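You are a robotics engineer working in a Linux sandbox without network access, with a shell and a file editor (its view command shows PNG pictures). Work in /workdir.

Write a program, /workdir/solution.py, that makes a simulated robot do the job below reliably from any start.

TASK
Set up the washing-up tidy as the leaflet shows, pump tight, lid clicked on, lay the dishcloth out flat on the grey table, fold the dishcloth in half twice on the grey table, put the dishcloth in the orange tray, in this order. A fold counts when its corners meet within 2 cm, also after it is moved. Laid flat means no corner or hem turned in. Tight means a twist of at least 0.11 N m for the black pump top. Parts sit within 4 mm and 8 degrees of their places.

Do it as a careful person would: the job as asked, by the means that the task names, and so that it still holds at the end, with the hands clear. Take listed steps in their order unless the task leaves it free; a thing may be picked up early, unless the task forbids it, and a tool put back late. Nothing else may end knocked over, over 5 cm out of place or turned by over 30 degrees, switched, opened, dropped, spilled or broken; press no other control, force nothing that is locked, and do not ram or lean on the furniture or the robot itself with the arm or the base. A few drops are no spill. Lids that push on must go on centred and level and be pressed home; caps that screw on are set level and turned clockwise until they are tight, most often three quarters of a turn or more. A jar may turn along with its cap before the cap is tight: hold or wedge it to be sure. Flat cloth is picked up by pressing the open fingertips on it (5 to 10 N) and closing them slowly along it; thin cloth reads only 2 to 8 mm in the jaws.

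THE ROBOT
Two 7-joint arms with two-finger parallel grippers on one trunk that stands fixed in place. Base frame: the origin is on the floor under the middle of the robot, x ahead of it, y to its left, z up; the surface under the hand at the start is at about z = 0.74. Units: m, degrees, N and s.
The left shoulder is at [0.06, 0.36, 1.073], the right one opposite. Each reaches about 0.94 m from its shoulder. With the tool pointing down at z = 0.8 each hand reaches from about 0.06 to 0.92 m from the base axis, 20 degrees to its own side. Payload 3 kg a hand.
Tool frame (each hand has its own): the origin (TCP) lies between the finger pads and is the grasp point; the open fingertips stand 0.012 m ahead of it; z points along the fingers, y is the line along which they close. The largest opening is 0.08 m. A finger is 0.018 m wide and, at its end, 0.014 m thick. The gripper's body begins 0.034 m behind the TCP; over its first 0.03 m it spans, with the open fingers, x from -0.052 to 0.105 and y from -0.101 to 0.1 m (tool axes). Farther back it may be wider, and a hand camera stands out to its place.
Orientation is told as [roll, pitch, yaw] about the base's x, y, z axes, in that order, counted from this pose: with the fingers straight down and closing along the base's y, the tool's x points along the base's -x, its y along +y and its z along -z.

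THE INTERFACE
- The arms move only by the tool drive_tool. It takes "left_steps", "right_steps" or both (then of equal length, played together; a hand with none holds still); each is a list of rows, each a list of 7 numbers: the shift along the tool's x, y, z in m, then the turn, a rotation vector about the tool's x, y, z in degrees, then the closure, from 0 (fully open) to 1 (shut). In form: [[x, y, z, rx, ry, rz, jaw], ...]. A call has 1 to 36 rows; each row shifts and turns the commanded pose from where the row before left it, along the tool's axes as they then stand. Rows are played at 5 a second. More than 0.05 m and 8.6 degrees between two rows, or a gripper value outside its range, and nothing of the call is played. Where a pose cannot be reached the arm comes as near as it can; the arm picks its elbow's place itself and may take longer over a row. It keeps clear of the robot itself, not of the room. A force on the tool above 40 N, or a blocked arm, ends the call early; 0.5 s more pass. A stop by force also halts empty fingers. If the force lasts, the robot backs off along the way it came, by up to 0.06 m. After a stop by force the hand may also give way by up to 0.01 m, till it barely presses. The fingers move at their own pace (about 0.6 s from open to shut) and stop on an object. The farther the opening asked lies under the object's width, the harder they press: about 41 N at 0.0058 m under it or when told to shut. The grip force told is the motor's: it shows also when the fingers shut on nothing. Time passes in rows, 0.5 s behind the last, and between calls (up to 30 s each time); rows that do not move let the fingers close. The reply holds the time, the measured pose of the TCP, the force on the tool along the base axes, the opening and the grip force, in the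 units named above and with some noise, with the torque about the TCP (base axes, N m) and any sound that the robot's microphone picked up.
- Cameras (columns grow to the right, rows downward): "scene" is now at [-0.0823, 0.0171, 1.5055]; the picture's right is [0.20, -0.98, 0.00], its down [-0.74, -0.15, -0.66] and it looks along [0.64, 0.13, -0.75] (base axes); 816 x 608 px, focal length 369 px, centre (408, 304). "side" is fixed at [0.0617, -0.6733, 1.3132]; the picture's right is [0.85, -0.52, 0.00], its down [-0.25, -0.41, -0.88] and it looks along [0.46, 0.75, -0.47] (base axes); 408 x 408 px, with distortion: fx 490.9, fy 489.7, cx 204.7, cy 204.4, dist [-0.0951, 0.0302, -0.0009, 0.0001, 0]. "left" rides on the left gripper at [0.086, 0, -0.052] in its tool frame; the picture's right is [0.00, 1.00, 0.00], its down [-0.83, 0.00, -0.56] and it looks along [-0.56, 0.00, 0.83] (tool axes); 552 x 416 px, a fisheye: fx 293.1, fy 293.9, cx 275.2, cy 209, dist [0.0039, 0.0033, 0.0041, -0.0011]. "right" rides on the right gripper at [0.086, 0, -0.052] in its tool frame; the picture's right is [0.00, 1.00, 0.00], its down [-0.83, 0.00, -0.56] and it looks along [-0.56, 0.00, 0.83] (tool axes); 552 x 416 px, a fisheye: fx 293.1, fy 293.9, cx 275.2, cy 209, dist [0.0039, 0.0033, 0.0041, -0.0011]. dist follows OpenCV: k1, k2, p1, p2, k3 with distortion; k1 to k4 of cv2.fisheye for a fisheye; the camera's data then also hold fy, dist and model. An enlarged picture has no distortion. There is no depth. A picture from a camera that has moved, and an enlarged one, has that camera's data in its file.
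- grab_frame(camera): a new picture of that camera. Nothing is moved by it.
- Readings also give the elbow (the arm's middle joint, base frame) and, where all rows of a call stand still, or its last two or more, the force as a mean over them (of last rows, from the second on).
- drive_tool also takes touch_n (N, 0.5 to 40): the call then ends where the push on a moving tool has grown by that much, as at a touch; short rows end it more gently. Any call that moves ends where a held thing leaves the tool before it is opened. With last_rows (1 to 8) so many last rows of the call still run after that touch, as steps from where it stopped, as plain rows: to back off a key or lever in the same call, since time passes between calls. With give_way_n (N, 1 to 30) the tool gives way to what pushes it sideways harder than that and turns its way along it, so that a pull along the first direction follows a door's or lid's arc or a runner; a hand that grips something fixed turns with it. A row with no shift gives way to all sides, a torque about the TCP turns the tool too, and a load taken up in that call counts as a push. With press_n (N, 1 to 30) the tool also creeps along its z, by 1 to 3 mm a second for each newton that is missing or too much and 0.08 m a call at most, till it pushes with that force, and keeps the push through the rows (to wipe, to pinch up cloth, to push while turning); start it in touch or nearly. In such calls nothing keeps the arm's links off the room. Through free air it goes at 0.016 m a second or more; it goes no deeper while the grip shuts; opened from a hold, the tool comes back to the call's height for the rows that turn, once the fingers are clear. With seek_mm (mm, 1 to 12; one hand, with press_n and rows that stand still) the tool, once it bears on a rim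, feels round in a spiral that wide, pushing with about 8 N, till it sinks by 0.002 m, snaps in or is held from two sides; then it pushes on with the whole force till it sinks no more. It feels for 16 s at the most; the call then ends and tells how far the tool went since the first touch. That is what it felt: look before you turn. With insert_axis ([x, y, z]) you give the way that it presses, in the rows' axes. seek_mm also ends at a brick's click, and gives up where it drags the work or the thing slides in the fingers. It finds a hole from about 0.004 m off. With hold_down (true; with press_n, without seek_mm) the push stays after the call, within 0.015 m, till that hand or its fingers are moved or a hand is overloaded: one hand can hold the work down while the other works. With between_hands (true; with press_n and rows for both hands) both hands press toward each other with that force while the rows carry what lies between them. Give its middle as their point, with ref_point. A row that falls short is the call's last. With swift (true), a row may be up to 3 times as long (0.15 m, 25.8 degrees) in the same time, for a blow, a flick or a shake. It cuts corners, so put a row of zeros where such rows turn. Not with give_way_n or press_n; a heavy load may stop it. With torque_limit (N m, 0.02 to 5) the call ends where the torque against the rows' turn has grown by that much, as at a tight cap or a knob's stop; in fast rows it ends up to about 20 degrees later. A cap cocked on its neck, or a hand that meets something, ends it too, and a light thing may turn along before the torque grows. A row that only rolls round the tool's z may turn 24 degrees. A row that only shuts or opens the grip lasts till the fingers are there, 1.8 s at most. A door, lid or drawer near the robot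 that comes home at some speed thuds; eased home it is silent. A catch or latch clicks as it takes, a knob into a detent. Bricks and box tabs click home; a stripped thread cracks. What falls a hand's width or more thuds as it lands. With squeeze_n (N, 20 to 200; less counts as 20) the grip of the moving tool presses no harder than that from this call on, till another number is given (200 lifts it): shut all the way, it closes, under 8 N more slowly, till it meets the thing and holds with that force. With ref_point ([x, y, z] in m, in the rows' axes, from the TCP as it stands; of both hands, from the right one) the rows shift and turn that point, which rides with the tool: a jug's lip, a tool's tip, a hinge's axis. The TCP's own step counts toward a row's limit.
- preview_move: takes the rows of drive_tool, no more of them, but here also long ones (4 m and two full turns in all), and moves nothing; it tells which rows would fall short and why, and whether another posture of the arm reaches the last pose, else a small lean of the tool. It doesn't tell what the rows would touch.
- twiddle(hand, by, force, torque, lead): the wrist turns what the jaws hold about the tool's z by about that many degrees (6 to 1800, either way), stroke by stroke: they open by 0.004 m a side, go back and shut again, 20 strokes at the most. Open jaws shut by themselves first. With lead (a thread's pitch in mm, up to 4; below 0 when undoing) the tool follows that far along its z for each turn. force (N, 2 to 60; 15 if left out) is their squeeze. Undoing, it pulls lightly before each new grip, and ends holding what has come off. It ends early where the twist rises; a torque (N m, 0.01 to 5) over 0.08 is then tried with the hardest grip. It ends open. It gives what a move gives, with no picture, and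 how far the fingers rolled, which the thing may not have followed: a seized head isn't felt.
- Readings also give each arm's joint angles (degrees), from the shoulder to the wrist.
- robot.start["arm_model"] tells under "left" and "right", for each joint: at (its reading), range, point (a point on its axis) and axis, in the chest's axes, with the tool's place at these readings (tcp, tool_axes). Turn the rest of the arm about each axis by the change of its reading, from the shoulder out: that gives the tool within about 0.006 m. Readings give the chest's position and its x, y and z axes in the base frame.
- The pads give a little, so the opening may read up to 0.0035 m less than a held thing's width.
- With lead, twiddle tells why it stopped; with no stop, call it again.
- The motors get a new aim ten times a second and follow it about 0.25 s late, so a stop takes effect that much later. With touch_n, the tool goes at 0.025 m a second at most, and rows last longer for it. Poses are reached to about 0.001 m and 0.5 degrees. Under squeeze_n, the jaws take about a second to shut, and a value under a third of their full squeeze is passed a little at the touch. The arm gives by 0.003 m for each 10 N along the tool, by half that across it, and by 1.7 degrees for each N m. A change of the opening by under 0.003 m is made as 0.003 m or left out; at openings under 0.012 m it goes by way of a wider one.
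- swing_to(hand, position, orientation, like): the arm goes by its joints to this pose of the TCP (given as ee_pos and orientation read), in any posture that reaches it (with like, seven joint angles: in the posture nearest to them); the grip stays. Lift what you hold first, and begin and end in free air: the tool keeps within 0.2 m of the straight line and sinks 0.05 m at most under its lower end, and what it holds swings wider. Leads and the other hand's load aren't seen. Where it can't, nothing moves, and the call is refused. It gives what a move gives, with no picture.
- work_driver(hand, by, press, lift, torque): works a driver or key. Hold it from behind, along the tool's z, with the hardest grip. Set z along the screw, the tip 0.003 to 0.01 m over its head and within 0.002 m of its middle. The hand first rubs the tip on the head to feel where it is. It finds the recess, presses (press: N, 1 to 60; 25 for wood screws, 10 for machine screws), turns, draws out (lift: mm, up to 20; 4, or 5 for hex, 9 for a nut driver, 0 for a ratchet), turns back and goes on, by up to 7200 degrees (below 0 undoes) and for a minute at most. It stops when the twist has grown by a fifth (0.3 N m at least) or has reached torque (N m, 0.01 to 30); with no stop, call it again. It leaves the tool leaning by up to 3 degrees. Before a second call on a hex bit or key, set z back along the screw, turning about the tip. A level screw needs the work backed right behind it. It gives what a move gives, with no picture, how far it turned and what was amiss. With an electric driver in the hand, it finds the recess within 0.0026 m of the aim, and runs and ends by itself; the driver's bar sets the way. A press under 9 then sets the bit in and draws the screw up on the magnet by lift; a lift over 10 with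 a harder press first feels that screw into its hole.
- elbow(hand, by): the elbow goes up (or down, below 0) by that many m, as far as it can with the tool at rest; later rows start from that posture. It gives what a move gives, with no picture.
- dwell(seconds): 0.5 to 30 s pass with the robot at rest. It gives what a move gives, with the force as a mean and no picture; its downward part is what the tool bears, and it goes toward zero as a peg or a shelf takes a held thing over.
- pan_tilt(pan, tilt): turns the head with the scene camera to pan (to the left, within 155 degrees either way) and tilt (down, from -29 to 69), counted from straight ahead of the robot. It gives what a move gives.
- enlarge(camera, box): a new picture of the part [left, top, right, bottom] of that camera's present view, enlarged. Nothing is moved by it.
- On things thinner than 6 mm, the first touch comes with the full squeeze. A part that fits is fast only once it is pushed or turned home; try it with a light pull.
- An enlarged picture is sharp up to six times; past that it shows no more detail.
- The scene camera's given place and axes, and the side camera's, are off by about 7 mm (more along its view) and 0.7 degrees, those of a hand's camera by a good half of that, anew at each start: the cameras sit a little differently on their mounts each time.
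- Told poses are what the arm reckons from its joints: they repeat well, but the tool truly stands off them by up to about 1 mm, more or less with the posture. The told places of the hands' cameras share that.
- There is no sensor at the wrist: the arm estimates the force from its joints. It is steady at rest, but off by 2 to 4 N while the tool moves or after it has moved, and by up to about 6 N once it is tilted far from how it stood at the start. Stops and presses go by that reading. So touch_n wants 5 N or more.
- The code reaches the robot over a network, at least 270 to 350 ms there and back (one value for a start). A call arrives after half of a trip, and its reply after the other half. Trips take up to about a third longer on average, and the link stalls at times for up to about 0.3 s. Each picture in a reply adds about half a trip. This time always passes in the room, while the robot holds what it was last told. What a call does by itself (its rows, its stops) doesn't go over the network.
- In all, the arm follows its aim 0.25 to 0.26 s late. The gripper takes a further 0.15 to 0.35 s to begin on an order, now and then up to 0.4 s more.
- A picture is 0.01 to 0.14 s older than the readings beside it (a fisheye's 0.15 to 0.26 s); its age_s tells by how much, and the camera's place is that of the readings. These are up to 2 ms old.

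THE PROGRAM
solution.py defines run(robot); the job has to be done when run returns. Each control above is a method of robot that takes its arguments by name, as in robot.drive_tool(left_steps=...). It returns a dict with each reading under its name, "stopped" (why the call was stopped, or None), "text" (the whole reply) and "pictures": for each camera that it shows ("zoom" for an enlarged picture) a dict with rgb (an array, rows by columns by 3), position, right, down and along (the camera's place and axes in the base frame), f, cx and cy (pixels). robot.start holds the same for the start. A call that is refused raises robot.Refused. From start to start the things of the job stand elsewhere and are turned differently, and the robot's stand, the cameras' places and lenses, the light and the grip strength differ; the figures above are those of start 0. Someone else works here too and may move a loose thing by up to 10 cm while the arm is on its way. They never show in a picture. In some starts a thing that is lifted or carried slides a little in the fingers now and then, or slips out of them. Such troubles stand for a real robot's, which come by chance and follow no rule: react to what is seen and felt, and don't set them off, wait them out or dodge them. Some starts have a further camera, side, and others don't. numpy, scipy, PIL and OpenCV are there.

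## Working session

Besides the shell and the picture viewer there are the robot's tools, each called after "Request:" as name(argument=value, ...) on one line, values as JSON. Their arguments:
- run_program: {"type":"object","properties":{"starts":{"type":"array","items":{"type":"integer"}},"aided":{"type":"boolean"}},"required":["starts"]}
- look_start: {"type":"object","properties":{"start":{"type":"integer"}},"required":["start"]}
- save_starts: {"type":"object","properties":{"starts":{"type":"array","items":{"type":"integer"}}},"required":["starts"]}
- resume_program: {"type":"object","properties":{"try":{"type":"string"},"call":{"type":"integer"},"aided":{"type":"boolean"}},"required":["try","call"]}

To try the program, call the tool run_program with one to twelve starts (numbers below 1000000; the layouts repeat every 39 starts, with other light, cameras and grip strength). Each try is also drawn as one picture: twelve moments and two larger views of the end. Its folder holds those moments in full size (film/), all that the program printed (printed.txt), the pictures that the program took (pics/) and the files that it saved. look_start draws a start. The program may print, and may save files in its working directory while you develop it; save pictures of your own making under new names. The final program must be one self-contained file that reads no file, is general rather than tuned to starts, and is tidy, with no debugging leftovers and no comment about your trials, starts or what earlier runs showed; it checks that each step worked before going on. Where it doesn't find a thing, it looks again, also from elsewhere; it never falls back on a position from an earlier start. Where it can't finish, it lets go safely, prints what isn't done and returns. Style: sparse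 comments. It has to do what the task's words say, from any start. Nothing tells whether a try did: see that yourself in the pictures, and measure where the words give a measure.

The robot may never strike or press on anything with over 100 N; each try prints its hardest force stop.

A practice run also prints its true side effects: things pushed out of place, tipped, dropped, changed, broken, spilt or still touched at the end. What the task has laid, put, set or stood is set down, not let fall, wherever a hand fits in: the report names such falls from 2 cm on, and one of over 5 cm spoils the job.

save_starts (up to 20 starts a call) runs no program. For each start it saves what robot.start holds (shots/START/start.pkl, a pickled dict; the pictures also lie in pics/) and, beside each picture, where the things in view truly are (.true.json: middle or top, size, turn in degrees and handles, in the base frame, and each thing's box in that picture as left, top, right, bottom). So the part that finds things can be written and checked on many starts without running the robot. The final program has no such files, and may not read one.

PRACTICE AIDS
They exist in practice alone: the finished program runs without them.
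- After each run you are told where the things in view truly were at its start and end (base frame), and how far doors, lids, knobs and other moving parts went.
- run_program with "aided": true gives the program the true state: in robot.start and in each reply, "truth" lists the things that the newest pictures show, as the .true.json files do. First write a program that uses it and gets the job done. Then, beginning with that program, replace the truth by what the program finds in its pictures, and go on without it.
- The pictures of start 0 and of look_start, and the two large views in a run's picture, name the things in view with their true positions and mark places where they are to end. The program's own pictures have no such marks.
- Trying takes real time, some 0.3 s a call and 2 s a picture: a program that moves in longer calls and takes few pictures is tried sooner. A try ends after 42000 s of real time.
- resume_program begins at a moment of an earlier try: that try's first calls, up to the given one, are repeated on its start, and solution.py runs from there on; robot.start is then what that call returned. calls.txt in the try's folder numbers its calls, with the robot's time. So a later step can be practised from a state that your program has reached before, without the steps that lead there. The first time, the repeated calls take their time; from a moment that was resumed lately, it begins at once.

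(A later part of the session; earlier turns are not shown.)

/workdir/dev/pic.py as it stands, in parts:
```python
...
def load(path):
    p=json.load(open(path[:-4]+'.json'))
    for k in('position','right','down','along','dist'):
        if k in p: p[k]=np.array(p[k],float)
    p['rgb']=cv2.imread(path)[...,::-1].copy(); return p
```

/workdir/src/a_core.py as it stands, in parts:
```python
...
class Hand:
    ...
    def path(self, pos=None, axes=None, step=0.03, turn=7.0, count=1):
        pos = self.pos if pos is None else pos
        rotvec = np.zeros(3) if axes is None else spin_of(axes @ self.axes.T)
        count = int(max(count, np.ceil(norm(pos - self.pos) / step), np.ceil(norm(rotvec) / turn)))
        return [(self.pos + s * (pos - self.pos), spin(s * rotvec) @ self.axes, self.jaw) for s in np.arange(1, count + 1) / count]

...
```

```bash
cd /workdir; cut -c1-250 runs/009_start0/log.txt; echo; cut -c1-230 runs/009_start3/log.txt | sed -n 1,75p; grep -A1 -B1 WALL runs/009_start4[57]/log.txt | cut -c1-250
```

```text
  #1 t2.4 swing  R[0.3799,-0.4,1.1001] o[-0.2,0.0,0.1] F[1.2,-1.1,-0.9] T[0.23,0.06,0.09] g0.0800  
   swing miss [ 0. -0. -0.  0. -0. -0.  0.] [-0.0001  0.      0.0001]
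  #2 t4.1 swing  L[0.4198,0.3001,1.0995] o[0.2,-0.1,0.0] F[-0.7,0.7,-2.5] T[-0.07,-0.2,0.05] g0.0800  
   swing miss [-1. -0.  1.  0.  0. -0. -0.] [-0.0002  0.0001 -0.0005]
  #3 t-1.0 grab_ {'camera': 'scene'}   {'taken': ''}
  #4 t-1.0 grab_ {'camera': 'left'}   {'taken': ''}
plan bottle 2.16 (0, np.float64(0.074)) room 0.0100 [-17.   2.  -0. 139.  -0.  39.  43.]
  #5 t8.6 drive[1]  L[0.42,0.3002,1.0995] o[0.1,0.1,0.0] F[-0.7,0.8,-2.5] T[-0.08,-0.19,0.05] g0.0699  
  #6 t10.6 swing  L[0.5271,0.5034,0.9341] o[0.0,0.4,60.1] F[-0.4,0.4,-1.5] T[-0.01,-0.09,-0.03] g0.0699  
   swing miss [ 8.  0. -8. -0.  1.  0. -1.] [0.0001 0.0004 0.0001]
  #7 t-1.0 grab_ {'camera': 'left'}   {'taken': ''}
  #8 t12.9 drive[4]  L[0.5276,0.5035,0.8496] o[0.7,-0.4,60.1] F[-3.2,-0.9,10.9] T[0.17,0.33,0.17] g0.0702  
  #9 t14.0 drive[1]  L[0.5278,0.5031,0.8493] o[0.7,-0.1,60.2] F[-3.5,-3.0,22.1] T[0.39,0.77,0.32] g0.0702  
  #10 t15.1 drive[1]  L[0.5281,0.5028,0.8489] o[0.7,-0.5,60.1] F[-4.7,-4.6,35.6] T[0.69,1.28,0.37] g0.0702  
  #11 t16.3 drive[1]  L[0.527,0.5049,0.8487] o[2.2,-0.4,60.3] F[-3.6,2.2,-2.3] T[-0.15,-0.24,-0.03] g0.0699 STOP:stopped in row 1 (left hand): the force on the tool passed its limit at 48 N (the readings are from after the stop); the commanded pose i
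  #12 t17.7 drive[2] {'touch_n': 8} L[0.5297,0.504,0.8492] o[1.5,-0.5,60.2] F[0.0,0.9,-0.2] T[-0.03,-0.03,-0.03] g0.0699 STOP:stopped in row 1 (left hand): the force on the tool changed by as much as was asked; the commanded pose now lies on the row'
TROUBLE touched

  #1 t2.6 swing  R[0.3795,-0.4005,1.1007] o[-0.2,-0.2,0.1] F[-1.1,-0.4,0.3] T[0.12,-0.14,0.06] g0.0800  
   swing miss [ 0. -0. -0.  0. -0. -0.  0.] [-0.0005 -0.0005  0.0007]
  #2 t4.2 swing  L[0.4203,0.2999,1.0999] o[0.2,0.0,-0.1] F[1.3,0.1,-1.0] T[-0.03,0.14,0.07] g0.0800  
   swing miss [-0.  0.  0. -0. -0. -0. -0.] [ 0.0003 -0.0001 -0.0001]
  #3 t-1.0 grab_ {'camera': 'scene'}   {'taken': ''}
  #4 t-1.0 grab_ {'camera': 'left'}   {'taken': ''}
plan bottle 3.11 (0, np.float64(0.074)) room 0.0100 [ -5. -22.  -0. 165.  -0.  37. -15.]
  #5 t9.6 drive[1]  L[0.4202,0.3,1.1] o[0.1,0.0,-0.1] F[1.2,-0.2,-0.6] T[0.0,0.13,0.05] g0.0701  
  #6 t11.4 swing  L[0.4013,0.3889,0.9342] o[-0.1,0.0,-9.7] F[0.6,-2.1,1.1] T[0.5,0.19,-0.18] g0.0701  
   swing miss [ 0. -0. -1. -0. -0.  0.  0.] [ 0.0003 -0.0001  0.0002]
  #7 t-1.0 grab_ {'camera': 'left'}   {'taken': ''}
  #8 t13.6 drive[4]  L[0.3999,0.3897,0.8439] o[-0.1,0.0,-10.2] F[-0.2,0.4,-0.1] T[0.05,-0.05,0.15] g0.0701  
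  #9 t14.6 drive[1]  L[0.4014,0.3889,0.8442] o[-0.1,-0.1,-10.2] F[0.2,0.4,-0.3] T[-0.01,-0.07,-0.02] g0.0701  
  #10 t15.6 drive[1]  L[0.4013,0.3888,0.8442] o[0.4,0.1,-9.7] F[0.4,0.8,0.1] T[-0.02,-0.06,0.07] g0.0701  
  #11 t16.8 drive[1]  L[0.4012,0.3889,0.8441] o[-0.1,-0.1,-10.2] F[0.4,0.5,0.2] T[-0.07,-0.07,0.01] g0.0701  
  #12 t18.8 drive[2] {'touch_n': 8} L[0.4009,0.3889,0.8136] o[-0.1,-0.1,-10.2] F[0.6,0.1,1.0] T[0.04,0.12,0.06] g0.0701  
  #13 t20.9 drive[1]  L[0.4009,0.3889,0.8138] o[-0.1,-0.1,-10.2] F[0.7,0.3,1.0] T[0.05,0.11,0.07] g0.0477  
  #14 t23.2 drive[7]  L[0.4005,0.3893,0.9339] o[0.0,0.0,-10.2] F[0.2,-0.3,-0.6] T[0.1,0.13,-0.07] g0.0477  
  #15 t25.1 swing  L[0.464,0.3873,0.9668] o[0.0,-0.2,19.7] F[-0.7,-0.7,-1.7] T[0.05,-0.01,-0.11] g0.0477  
   swing miss [-0. -0.  0.  0. -0. -0. -0.] [-0.0003  0.     -0.0003]
  #16 t26.7 swing  L[0.528,0.4457,0.9396] o[-0.2,-0.1,49.9] F[0.2,0.4,-0.9] T[-0.11,0.14,0.02] g0.0477  
   swing miss [-1. -0.  1.  0.  0. -0. -0.] [-0.0002  0.0008 -0.0004]
  #17 t-1.0 grab_ {'camera': 'left'}   {'taken': ''}
   TRUE bottle [0.528, 0.446, 0.915] yaw 35.0 tilt 0 [0.866, 0.964] 
  #18 t28.8 drive[4]  L[0.528,0.444,0.8419] o[0.1,0.0,50.0] F[-0.2,-0.5,-0.9] T[0.15,0.07,0.16] g0.0477  
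  #19 t29.9 drive[1]  L[0.5276,0.4451,0.8422] o[0.1,0.0,50.0] F[0.3,-0.4,-1.7] T[0.17,0.04,0.11] g0.0477  
  #20 t30.9 drive[1]  L[0.5286,0.4452,0.8421] o[0.1,0.0,50.0] F[-0.1,0.0,-1.4] T[0.09,0.01,0.06] g0.0477  
  #21 t32.0 drive[1]  L[0.5286,0.4452,0.8421] o[0.1,0.0,50.0] F[-0.1,0.0,-1.4] T[0.08,-0.01,0.06] g0.0477  
  #22 t34.5 drive[8] {'touch_n': 6} L[0.5282,0.444,0.8199] o[0.1,0.0,50.0] F[0.1,-0.3,0.7] T[0.12,-0.07,-0.05] g0.0477 STOP:stopped in row 8 (left hand): the force on the tool changed by as much as was asked; the commanded pose no
   short by -0.0001
  #23 t35.9 drive[1]  L[0.5282,0.444,0.8199] o[0.1,0.0,50.0] F[0.1,-0.5,0.5] T[0.09,-0.06,-0.05] g0.0576  
  #24 t37.6 drive[4]  L[0.5274,0.4445,0.9402] o[0.1,-0.1,50.0] F[-0.3,-0.3,-0.2] T[0.05,0.01,-0.03] g0.0576  
  #25 t-1.0 grab_ {'camera': 'left'}   {'taken': ''}
   TRUE base [0.598, 0.44, 0.751] yaw -4.0 tilt 0 [0.74, 0.762] 
   TRUE bottle [0.528, 0.445, 0.795] yaw 35.0 tilt 0 [0.746, 0.844] 
plan dish 2.28 (10, np.float64(0.030562833599002373)) room 0.0172 [ 38.  -4.   0. 153.  -1.  41.  -2.]
  #26 t40.4 drive[1]  L[0.5272,0.4445,0.9399] o[0.1,0.0,50.0] F[-0.8,0.0,0.4] T[0.01,-0.07,-0.07] g0.0758  
  #27 t42.8 swing  L[0.3597,0.1289,0.8905] o[0.1,10.2,-40.3] F[1.0,0.6,-0.8] T[0.03,0.24,0.06] g0.0758  
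   swing miss [-4.  0.  4. -0.  0.  0. -0.] [-0.0003 -0.0001 -0.0001]
  #28 t-1.0 grab_ {'camera': 'left'}   {'taken': ''}
  #29 t44.8 drive[3]  L[0.36,0.1293,0.8006] o[0.0,9.8,-40.0] F[1.0,0.2,-0.3] T[0.07,0.04,0.08] g0.0758  
  #30 t46.8 drive[2] {'touch_n': 8} L[0.3607,0.1286,0.7703] o[0.0,9.8,-39.5] F[0.1,0.7,1.0] T[-0.01,0.12,0.05] g0.0758  
  #31 t48.9 drive[1]  L[0.3607,0.1286,0.7704] o[0.0,9.8,-39.5] F[0.3,0.7,1.0] T[-0.01,0.14,0.06] g0.0550  
  #32 t51.2 drive[7]  L[0.36,0.1287,0.8911] o[0.1,9.8,-39.5] F[1.0,-0.2,-2.1] T[0.13,0.16,0.06] g0.0550  
  #33 t54.3 swing  L[0.5982,0.4398,0.8967] o[-0.1,9.9,-39.8] F[-0.5,-0.3,-0.7] T[0.02,0.0,0.14] g0.0550  
   swing miss [ 0.  0. -0. -0.  0.  0. -0.] [ 0.0002 -0.0002  0.0001]
  #34 t-1.0 grab_ {'camera': 'left'}   {'taken': ''}
   TRUE dish [0.598, 0.441, 0.881] yaw 49.0 tilt 0 [0.867, 0.895] 
  #35 t57.2 drive[4]  L[0.5973,0.4398,0.7985] o[-0.2,10.2,-40.3] F[0.3,0.9,-0.9] T[0.03,0.21,0.08] g0.0550  
  #36 t58.2 drive[1]  L[0.5983,0.44,0.7985] o[0.3,9.8,-39.8] F[0.2,0.7,-0.8] T[-0.02,0.14,0.19] g0.0550  
  #37 t59.9 drive[7] {'touch_n': 6} L[0.5982,0.4399,0.7901] o[0.2,9.8,-39.8] F[0.7,-0.3,1.3] T[0.1,0.11,0.16] g0.0550 STOP:stopped in row 4 (left hand): the force on the tool changed by as much as was asked; the commanded pose now
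   short by 0.0135
  #38 t63.2 drive[10] {'press_n': 10, 'seek_mm': 4, 'insert_axis': [-0.17, -0.003, 0.985]} L[0.5992,0.4396,0.776] o[-0.2,9.4,-39.7] F[0.0,-0.3,0.5] T[-0.02,0.11,0.07] g0.0550 STOP:stopped in row 10 (left hand): it sank and bears a
   short by -0.0006
  #39 t64.9 drive[1]  L[0.5992,0.4395,0.776] o[-0.2,9.4,-39.8] F[0.2,-0.3,0.1] T[-0.04,0.11,0.06] g0.0640  
  #40 t66.6 drive[4]  L[0.599,0.4388,0.8958] o[-0.2,9.4,-39.8] F[2.1,0.0,-1.3] T[0.17,0.33,-0.07] g0.0640  
  #41 t-1.0 grab_ {'camera': 'left'}   {'taken': ''}
   TRUE base [0.598, 0.44, 0.751] yaw -4.0 tilt 0 [0.74, 0.762] 
   TRUE dish [0.599, 0.441, 0.76] yaw 49.0 tilt 0 [0.746, 0.774] 
plan brush 5.69 (-20, np.float64(0.052)) room 0.0074 [-86. -33.  80. 156.  22.  37.  82.]
  #42 t68.7 drive[1]  L[0.5991,0.4398,0.8959] o[-0.2,9.4,-39.8] F[1.2,0.0,-1.3] T[0.13,0.18,-0.11] g0.0522  
  #43 t70.6 swing  L[0.5513,0.4258,0.9358] o[-6.4,0.6,-2.8] F[0.9,-0.7,-0.8] T[0.22,0.23,-0.14] g0.0522  
   swing miss [ 1. -0. -1.  0.  0.  0.  0.] [-0.0001 -0.0002  0.0006]
  #44 t73.2 swing  L[0.4691,0.4526,0.9407] o[-4.1,-6.9,70.0] F[0.0,-0.5,-1.9] T[0.03,0.02,0.09] g0.0522  
   swing miss [ 2.  1. -2. -0. -2. -0.  1.] [ 0.0005 -0.0004  0.0004]
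  #45 t75.1 swing  L[0.4243,0.4949,0.9123] o[-0.1,-20.0,110.1] F[-0.7,-1.2,0.6] T[0.16,0.12,0.14] g0.0522  
   swing miss [ 0.  1. -0.  0. -1. -0.  1.] [ 0.0003 -0.0001  0.0003]
  #46 t-1.0 grab_ {'camera': 'left'}   {'taken': ''}
  #47 t77.3 drive[4]  L[0.4242,0.4949,0.8219] o[-0.1,-20.1,110.0] F[0.3,-0.6,0.8] T[0.09,0.16,0.11] g0.0522  
  #48 t79.4 drive[1] {'touch_n': 8} L[0.4233,0.4946,0.7921] o[-0.1,-20.0,109.9] F[0.1,0.2,0.4] T[0.01,0.01,0.02] g0.0522  
  #49 t81.4 drive[1]  L[0.4232,0.4946,0.7922] o[0.4,-20.0,109.8] F[0.2,0.5,0.8] T[-0.03,0.11,-0.08] g0.0320  
  #50 t84.2 drive[6]  L[0.4233,0.495,0.9122] o[0.2,-19.8,109.8] F[0.7,0.1,-1.2] T[0.19,0.3,-0.07] g0.0320  
  #51 t86.6 swing  L[0.4695,0.4861,0.9645] o[0.1,-19.9,107.2] F[0.1,0.1,-1.1] T[0.03,0.17,-0.18] g0.0320  
   swing miss [-2. -0.  2.  0.  1. -0. -1.] [ 0.      0.0001 -0.0008]
   REFUSED it found no way there; nothing moved
runs/009_start45/log.txt-  #7 t13.6 drive[34] {'touch_n': 6} L[0.4999,0.5356,0.9494] o[0.3,69.7,-89.7] F[1.8,-4.3,1.5] T[0.07,-0.03,0.32] g0.0000 STOP:stopped in row 18 (left hand): the force on the tool changed by as much as was asked; the commanded
runs/009_start45/log.txt:WALL tip [0.4999 0.5469 0.9452] edge 0.535
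runs/009_start45/log.txt-  #8 t14.9 drive[2]  L[0.4995,0.476,0.9497] o[0.4,69.7,-89.6] F[1.6,-1.3,2.6] T[-0.16,0.05,0.39] g0.0000  
--
runs/009_start45/log.txt-  #10 t21.2 drive[34] {'touch_n': 6} L[0.6495,0.5356,0.9496] o[0.3,69.7,-89.7] F[2.4,-4.1,1.7] T[-0.01,-0.06,0.53] g0.0000 STOP:stopped in row 18 (left hand): the force on the tool changed by as much as was asked; the command
runs/009_start45/log.txt:WALL tip [0.6495 0.5469 0.9454] edge 0.535
runs/009_start45/log.txt-  #11 t22.4 drive[2]  L[0.6496,0.4762,0.9492] o[0.3,69.8,-89.8] F[2.1,-3.5,1.5] T[0.0,0.0,0.49] g0.0000  
--
runs/009_start47/log.txt-  #7 t14.4 drive[34] {'touch_n': 6} L[0.5002,0.5856,0.9495] o[-0.6,70.1,-90.7] F[2.3,-0.2,3.4] T[-0.2,0.47,0.24] g0.0000 STOP:stopped in row 18 (left hand): the force on the tool changed by as much as was asked; the commanded
runs/009_start47/log.txt:WALL tip [0.5002 0.5969 0.9454] edge 0.5850000000000001
runs/009_start47/log.txt-  #8 t15.6 drive[2]  L[0.4998,0.5266,0.9497] o[-0.6,70.1,-90.7] F[2.4,-0.3,3.3] T[-0.16,0.46,0.23] g0.0000  
--
runs/009_start47/log.txt-  #10 t21.8 drive[34] {'touch_n': 6} L[0.6503,0.5858,0.9493] o[0.1,70.1,-90.0] F[1.5,-2.2,4.9] T[-0.37,0.35,0.23] g0.0000 STOP:stopped in row 17 (left hand): the force on the tool changed by as much as was asked; the commande
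runs/009_start47/log.txt:WALL tip [0.6503 0.5971 0.9452] edge 0.5850000000000001
runs/009_start47/log.txt-  #11 t23.0 drive[2]  L[0.65,0.5264,0.9503] o[0.3,70.0,-89.8] F[2.1,-2.4,4.2] T[-0.27,0.51,0.24] g0.0000  
```

```bash
cd /workdir; cat > dev/rec.py <<'E'
import pickle
def rec(path):
    out=[]
    with open(path+'/rec.pkl','rb') as f:
        while True:
            try: out.append(pickle.load(f))
            except EOFError: return out
E
python3 -c "
import sys; sys.path.insert(0,'dev')
from rec import rec
for i,(c,a,r) in enumerate(rec('runs/009_start0')):
    print(i+1,c,[(t['name'],t['centre']) for t in r.get('truth',[]) if 'bottle' in t['name']], r.get('stopped'))
r=rec('runs/009_start3')
for i in (21,37): print(r[i][2]['text'])
"; ls runs/009_start0/pics; cut -c1-250 runs/009_start3/log.txt | grep -B2 -A8 -E "REFUSED|press_n': 25" | tail -40; cat runs/009_start0/calls.txt
```

```text
1 swing_to [('brown soap bottle', [0.527, 0.503, 0.789])] None
2 swing_to [('brown soap bottle', [0.527, 0.503, 0.789])] None
3 grab_frame [('brown soap bottle', [0.527, 0.503, 0.789])] None
4 grab_frame [('brown soap bottle', [0.527, 0.503, 0.789])] None
5 drive_tool [('brown soap bottle', [0.527, 0.503, 0.789])] None
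6 swing_to [('brown soap bottle', [0.527, 0.503, 0.789])] None
7 grab_frame [('brown soap bottle', [0.527, 0.503, 0.789])] None
8 drive_tool [('brown soap bottle', [0.483, 0.533, 0.789])] None
9 drive_tool [('brown soap bottle', [0.483, 0.533, 0.789])] None
10 drive_tool [('brown soap bottle', [0.483, 0.533, 0.789])] None
11 drive_tool [('brown soap bottle', [0.482, 0.535, 0.789])] stopped in row 1 (left hand): the force on the tool passed its limit at 48 N (the readings are from after the stop); the commanded pose is now the measured one
12 drive_tool [('brown soap bottle', [0.482, 0.534, 0.789])] stopped in row 1 (left hand): the force on the tool changed by as much as was asked; the commanded pose now lies on the row's line, as far along as the tool got
t: 34.5
left_ee_pos: [0.5282, 0.444, 0.8199]
left_orientation: [0.1, 0.0, 50.0]
left_ft_force: [0.1, -0.3, 0.7]
left_ft_torque: [0.12, -0.07, -0.05]
left_finger_gap: 0.0477
left_grasp_force: 34.3
left_joint angles: [-10.4, 16.5, 0.2, 141.7, -0.4, 21.8, 40.1]
left_elbow: [0.2259, 0.3899, 1.3531]
right_ee_pos: [0.3799, -0.4, 1.1002]
right_orientation: [-0.3, -0.1, 0.1]
right_ft_force: [-1.0, -1.3, 0.6]
right_ft_torque: [-0.3, -0.31, 0.1]
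right_finger_gap: 0.08
right_grasp_force: 0.0
right_joint angles: [-6.8, -43.0, -0.2, 153.0, -0.4, 69.9, -6.9]
right_elbow: [-0.094, -0.3419, 1.36]
left joints allow a turn about the tool's z of: [290.0, -120.0]
chest position: [0.0, 0.0002, 1.0731]
chest axes: [[1.0, 0.0, 0.0], [0.0, 1.0, 0.0], [0.0, 0.0, 1.0]]
head pan, tilt: [10.2, 53.3]
stopped in row 8 (left hand): the force on the tool changed by as much as was asked; the commanded pose now lies on the row's line, as far along as the tool got
t: 63.2
left_ee_pos: [0.5992, 0.4396, 0.776]
left_orientation: [-0.2, 9.4, -39.7]
left_ft_force: [0.0, -0.3, 0.5]
left_mean force: [-0.33, -1.09, 5.56]
left_ft_torque: [-0.02, 0.11, 0.07]
left_finger_gap: 0.055
left_grasp_force: 34.0
left_joint angles: [20.2, 35.4, -25.9, 121.4, 15.4, 34.2, -55.4]
left_elbow: [0.3011, 0.3099, 1.2882]
right_ee_pos: [0.3801, -0.3998, 1.0999]
right_orientation: [-0.3, -0.1, 0.1]
right_ft_force: [-0.5, -2.3, 0.6]
right_mean force: [-0.42, -2.34, 0.54]
right_ft_torque: [0.14, 0.11, -0.04]
right_finger_gap: 0.08
right_grasp_force: 0.1
right_joint angles: [-6.7, -43.0, -0.2, 153.0, -0.4, 69.9, -6.9]
right_elbow: [-0.094, -0.3419, 1.36]
left joints allow a turn about the tool's z of: [200.0, -200.0]
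the left tool went since the first touch: [0.0004, 0.0002, -0.0135]
chest position: [0.0, 0.0002, 1.0731]
chest axes: [[1.0, 0.0, 0.0], [0.0, 1.0, 0.0], [0.0, 0.0, 1.0]]
head pan, tilt: [10.2, 53.3]
stopped in row 10 (left hand): it sank and bears again, or is held from two sides; the commanded pose is now the measured one
000_left.json
000_left.png
000_right.json
000_right.png
000_scene.json
000_scene.png
000_side.json
000_side.png
003_scene.json
003_scene.png
004_left.json
004_left.png
008_left.json
008_left.png
  #51 t86.6 swing  L[0.4695,0.4861,0.9645] o[0.1,-19.9,107.2] F[0.1,0.1,-1.1] T[0.03,0.17,-0.18] g0.0320  
   swing miss [-2. -0.  2.  0.  1. -0. -1.] [ 0.      0.0001 -0.0008]
   REFUSED it found no way there; nothing moved
  #52 t91.2 swing  L[0.5994,0.4415,0.9217] o[0.0,-20.1,30.1] F[-1.0,0.7,-0.5] T[0.01,0.18,0.07] g0.0320  
   swing miss [-0.  0.  0. -0. -0. -0.  0.] [ 0.0004  0.0005 -0.0003]
  #53 t-1.0 grab_ {'camera': 'left'}   {'taken': ''}
   TRUE brush [0.599, 0.442, 0.902] yaw 121.0 tilt 0 [0.87, 0.934] 
  #54 t93.9 drive[3]  L[0.5985,0.4404,0.8328] o[-0.1,-20.1,30.1] F[0.0,-0.8,-1.3] T[0.24,-0.08,0.03] g0.0320  
  #55 t94.9 drive[1]  L[0.5988,0.4415,0.8322] o[0.1,-19.8,29.7] F[-0.4,-0.3,-0.4] T[0.16,-0.08,-0.03] g0.0320  
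  #56 t96.0 drive[1]  L[0.599,0.4401,0.8321] o[0.1,-19.8,30.2] F[-0.1,0.0,-0.2] T[0.11,-0.11,0.03] g0.0320  
  #57 t97.1 drive[1]  L[0.5988,0.4412,0.8317] o[-0.1,-20.3,29.8] F[0.6,-0.2,0.4] T[0.01,-0.05,0.08] g0.0320  
--
  #94 t160.3 drive[5] {'touch_n': 6} L[0.6684,0.436,0.833] o[-0.1,0.2,-140.1] F[-0.2,-0.8,0.6] T[0.16,-0.04,0.1] g0.0435 STOP:stopped in row 5 (left hand): the force on the tool changed by as much as was asked; the commanded pose now lies on the row'
   short by 0.0000
  #95 t177.8 drive[10] {'press_n': 25, 'seek_mm': 4, 'insert_axis': [-0.003, 0.002, 1.0]} L[0.6687,0.437,0.8329] o[0.0,0.2,-139.7] F[-1.6,0.0,6.2] T[0.0,-0.05,-0.05] g0.0435  {'the left tool went since the first touch': [-0.0001, 0.0009, 0.0001]}
   short by -0.0001
  #96 t179.5 drive[1]  L[0.6688,0.437,0.833] o[-0.2,0.2,-139.7] F[0.1,1.0,-0.7] T[-0.02,-0.05,0.02] g0.0534  
  #97 t181.1 drive[4]  L[0.6682,0.4369,0.9491] o[-0.2,0.2,-139.8] F[0.3,-0.3,-0.6] T[0.04,0.17,-0.05] g0.0534  
  #98 t-1.0 grab_ {'camera': 'left'}   {'taken': ''}
   TRUE base [0.598, 0.441, 0.751] yaw -4.0 tilt 0 [0.74, 0.762] 
   TRUE lid [0.667, 0.437, 0.824] yaw 26.0 tilt 0 [0.815, 0.832] 
1 2.4 s swing_to
2 4.1 s swing_to
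3 4.4 s grab_frame
4 4.9 s grab_frame
5 8.6 s drive_tool
6 10.6 s swing_to
7 11.1 s grab_frame
8 12.9 s drive_tool
9 14.0 s drive_tool
10 15.1 s drive_tool
11 16.3 s drive_tool
12 17.7 s drive_tool
```

View /workdir/runs/009_start0/film.png

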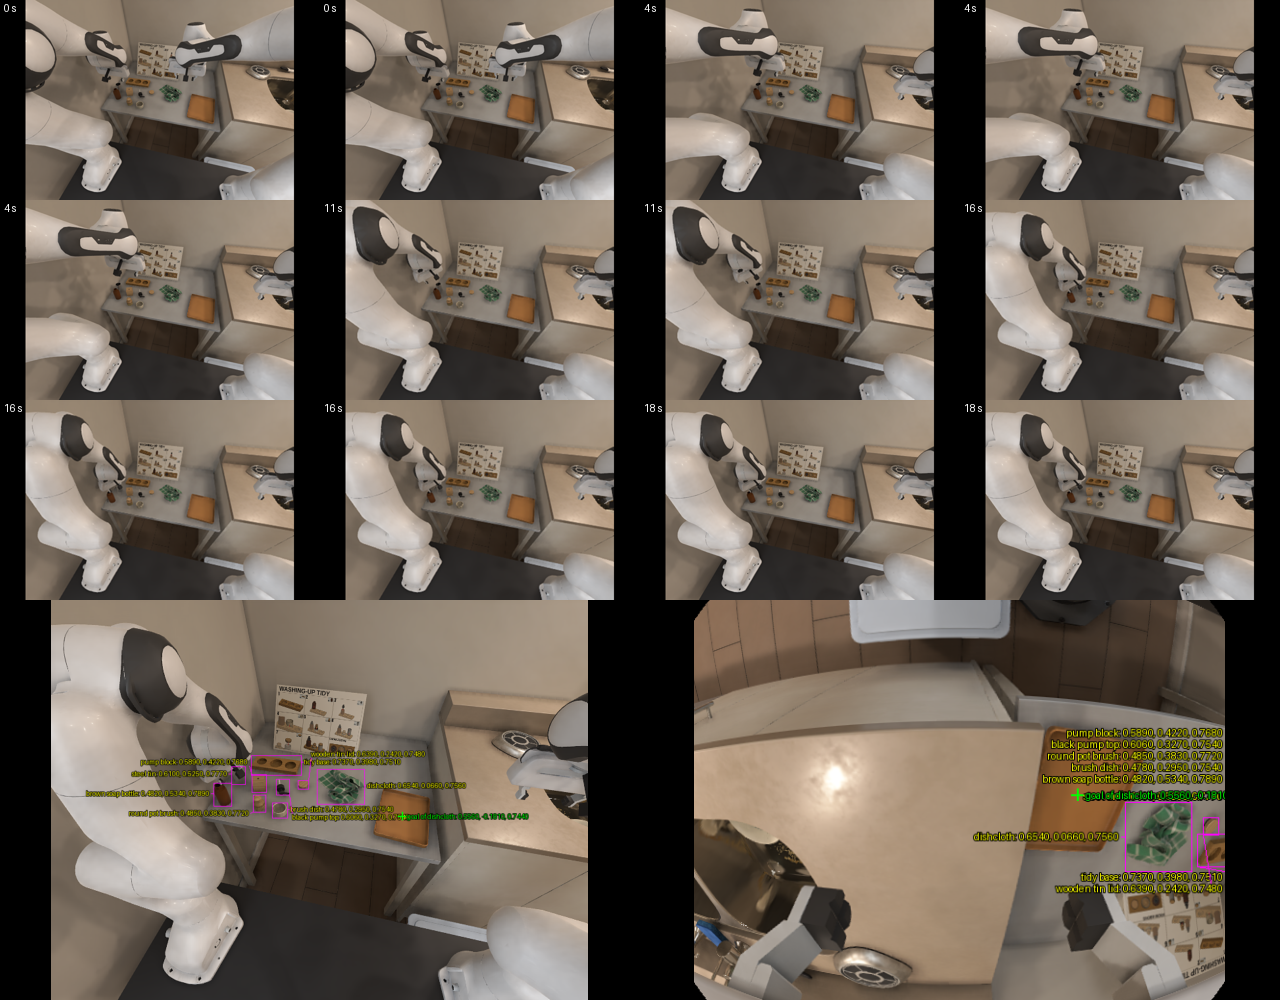

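```bash
cd /workdir; python3 -c "
import sys; sys.path.insert(0,'dev')
from rec import rec
r=rec('runs/009_start3')
keys=set()
for i,(c,a,x) in enumerate(r):
    for l in x['text'].split('\n'):
        k=l.split(':')[0]
        if k not in keys: keys.add(k); print(i+1,l[:150]) if i>0 else None
"; cut -c1-200 runs/009_start3/log.txt | sed -n '82,130p'
```

```text
3 taken
5 left_mean force: [1.19, -0.18, -0.64]
5 right_mean force: [-0.87, -1.02, 0.34]
5 left joints allow a turn about the tool's z of: [270.0, -170.0]
22 stopped in row 8 (left hand): the force on the tool changed by as much as was asked; the commanded pose now lies on the row's line, as far along as th
37 stopped in row 4 (left hand): the force on the tool changed by as much as was asked; the commanded pose now lies on the row's line, as far along as th
38 the left tool went since the first touch: [0.0004, 0.0002, -0.0135]
38 stopped in row 10 (left hand): it sank and bears again, or is held from two sides; the commanded pose is now the measured one
58 stopped in row 9 (left hand): the force on the tool changed by as much as was asked; the commanded pose now lies on the row's line, as far along as th
77 stopped in row 7 (left hand): the force on the tool changed by as much as was asked; the commanded pose now lies on the row's line, as far along as th
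94 stopped in row 5 (left hand): the force on the tool changed by as much as was asked; the commanded pose now lies on the row's line, as far along as th
  #56 t96.0 drive[1]  L[0.599,0.4401,0.8321] o[0.1,-19.8,30.2] F[-0.1,0.0,-0.2] T[0.11,-0.11,0.03] g0.0320  
  #57 t97.1 drive[1]  L[0.5988,0.4412,0.8317] o[-0.1,-20.3,29.8] F[0.6,-0.2,0.4] T[0.01,-0.05,0.08] g0.0320  
  #58 t99.8 drive[9] {'touch_n': 6} L[0.5989,0.4419,0.8019] o[-0.1,-20.3,29.8] F[-0.3,0.1,1.0] T[0.18,0.09,0.13] g0.0320 STOP:stopped in row 9 (left hand): the force on the tool changed by as much as 
   short by -0.0001
  #59 t101.2 drive[1]  L[0.5992,0.4412,0.802] o[0.0,-20.3,29.8] F[0.3,-1.3,-0.1] T[0.26,0.1,0.12] g0.0400  
  #60 t102.9 drive[4]  L[0.5985,0.4417,0.9216] o[0.0,-20.2,29.7] F[0.9,-1.1,-0.6] T[0.15,0.07,0.06] g0.0400  
  #61 t-1.0 grab_ {'camera': 'left'}   {'taken': ''}
   TRUE base [0.598, 0.44, 0.751] yaw -4.0 tilt 0 [0.74, 0.762] 
   TRUE brush [0.599, 0.441, 0.782] yaw 121.0 tilt 0 [0.75, 0.814] 
plan tin 1.72 (0, np.float64(0.062)) room 0.0210 [ 16.  16.  -0. 122.   0.  43. -44.]
  #62 t106.6 drive[1]  L[0.5988,0.4417,0.9215] o[0.0,-20.3,29.7] F[0.9,-1.3,-0.3] T[0.14,0.08,0.07] g0.0640  
  #63 t109.5 swing  L[0.6049,0.2911,0.9519] o[-4.8,-26.9,-16.0] F[1.1,0.5,-0.7] T[0.04,0.01,0.05] g0.0640  
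   swing miss [ 0. -0. -0.  0.  2. -0. -1.] [-0.0003 -0.0001  0.0006]
  #64 t112.2 swing  L[0.6118,0.2009,0.9218] o[0.0,-0.2,-59.9] F[-0.3,0.8,-1.5] T[-0.02,0.04,-0.06] g0.0640  
   swing miss [ 0. -0. -0.  0.  0. -0. -0.] [-0.0002 -0.0001  0.0003]
  #65 t-1.0 grab_ {'camera': 'left'}   {'taken': ''}
  #66 t114.4 drive[4]  L[0.6125,0.2011,0.8318] o[0.1,0.2,-59.8] F[0.1,-0.4,-0.4] T[0.15,-0.02,0.0] g0.0640  
  #67 t115.5 drive[1]  L[0.6122,0.2013,0.8315] o[0.1,0.2,-60.3] F[0.4,0.0,-0.4] T[0.12,0.03,-0.03] g0.0640  
  #68 t117.5 drive[2] {'touch_n': 8} L[0.6113,0.2012,0.8013] o[-0.1,-0.2,-59.8] F[1.5,-0.1,0.2] T[0.08,0.14,0.08] g0.0640  
  #69 t119.4 drive[1]  L[0.6114,0.201,0.8012] o[-0.1,-0.2,-59.8] F[1.4,-0.1,0.1] T[0.05,0.14,0.09] g0.0442  
  #70 t121.7 drive[7]  L[0.6118,0.2011,0.9217] o[-0.1,-0.2,-59.8] F[0.1,0.1,-2.3] T[0.03,0.05,-0.05] g0.0442  
  #71 t124.0 swing  L[0.6675,0.4353,0.9286] o[0.0,0.2,-40.2] F[-0.8,-0.1,-1.0] T[-0.02,-0.13,0.1] g0.0442  
   swing miss [-1. -0.  1. -0. -1.  0.  1.] [-0.0003  0.0002  0.0006]
  #72 t-1.0 grab_ {'camera': 'left'}   {'taken': ''}
   TRUE tin [0.668, 0.436, 0.905] yaw -61.0 tilt 0 [0.867, 0.943] 
  #73 t126.1 drive[4]  L[0.668,0.4345,0.8299] o[0.2,0.0,-39.7] F[1.1,0.3,-0.8] T[0.06,0.15,0.1] g0.0442  
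  #74 t127.9 drive[1]  L[0.6684,0.4349,0.8298] o[-0.2,-0.4,-40.2] F[0.2,-0.3,-1.3] T[0.12,0.25,0.07] g0.0442  
  #75 t129.0 drive[1]  L[0.6675,0.4348,0.8298] o[0.1,0.0,-40.2] F[0.8,-0.5,-1.7] T[0.12,0.25,0.03] g0.0442  
  #76 t130.0 drive[1]  L[0.6675,0.436,0.8297] o[-0.3,0.3,-39.6] F[0.4,-0.1,-2.1] T[0.0,0.18,-0.03] g0.0442  
  #77 t132.4 drive[7] {'touch_n': 6} L[0.6682,0.4356,0.8069] o[-0.3,0.3,-39.7] F[0.4,1.3,0.1] T[0.15,0.01,0.05] g0.0442 STOP:stopped in row 7 (left hand): the force on the tool changed by as much as w
   short by -0.0011
  #78 t133.9 drive[1]  L[0.6682,0.4356,0.8068] o[-0.2,0.3,-39.6] F[0.3,1.0,0.0] T[0.14,0.02,0.05] g0.0518  
  #79 t135.5 drive[4]  L[0.6677,0.4357,0.9268] o[0.0,0.2,-39.6] F[1.1,-1.0,-1.8] T[0.2,0.24,-0.08] g0.0518  
  #80 t-1.0 grab_ {'camera': 'left'}   {'taken': ''}
   TRUE base [0.598, 0.44, 0.751] yaw -4.0 tilt 0 [0.74, 0.762] 
   TRUE tin [0.668, 0.436, 0.783] yaw -61.0 tilt 0 [0.746, 0.821] 
plan lid 2.18 (0, np.float64(0.0185)) room 0.0060 [  94.   -0.  -72.  153.   -0.   27. -118.]
  #81 t138.9 drive[1]  L[0.6677,0.4354,0.9265] o[-0.1,0.2,-39.6] F[0.7,-1.0,-1.6] T[0.2,0.19,-0.09] g0.0650  
  #82 t141.7 swing  L[0.4481,0.2015,0.8776] o[0.0,0.0,-140.0] F[1.5,-0.1,0.1] T[0.05,0.12,0.05] g0.0650  
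   swing miss [-9.  0.  9. -0.  0. -0. -0.] [ 0.0001 -0.0005 -0.0004]
  #83 t-1.0 grab_ {'camera': 'left'}   {'taken': ''}
  #84 t143.8 drive[3]  L[0.4483,0.2019,0.788] o[-0.1,-0.1,-139.8] F[2.0,-0.3,-1.9] T[0.15,0.15,-0.16] g0.0650  
  #85 t145.8 drive[2] {'touch_n': 8} L[0.4475,0.2021,0.7578] o[0.0,-0.1,-140.3] F[0.4,-0.4,0.6] T[0.07,0.08,-0.03] g0.0650  
  #86 t147.8 drive[1]  L[0.4474,0.2021,0.7577] o[0.0,-0.1,-140.3] F[0.4,-0.4,0.5] T[0.06,0.07,-0.03] g0.0438  
  #87 t150.0 drive[7]  L[0.4477,0.2014,0.8784] o[-0.1,0.0,-140.3] F[0.3,0.8,-0.8] T[0.06,0.0,-0.17] g0.0438  
  #88 t153.1 swing  L[0.6679,0.4354,0.9525] o[0.1,-0.1,-139.8] F[0.0,-0.8,-1.4] T[0.09,0.07,-0.11] g0.0435  
   swing miss [-3. -1.  3.  0. -2. -0.  1.] [-0.0001 -0.0006 -0.0005]
  #89 t-1.0 grab_ {'camera': 'left'}   {'taken': ''}
   TRUE lid [0.667, 0.436, 0.943] yaw 24.0 tilt 0 [0.935, 0.952] 
```

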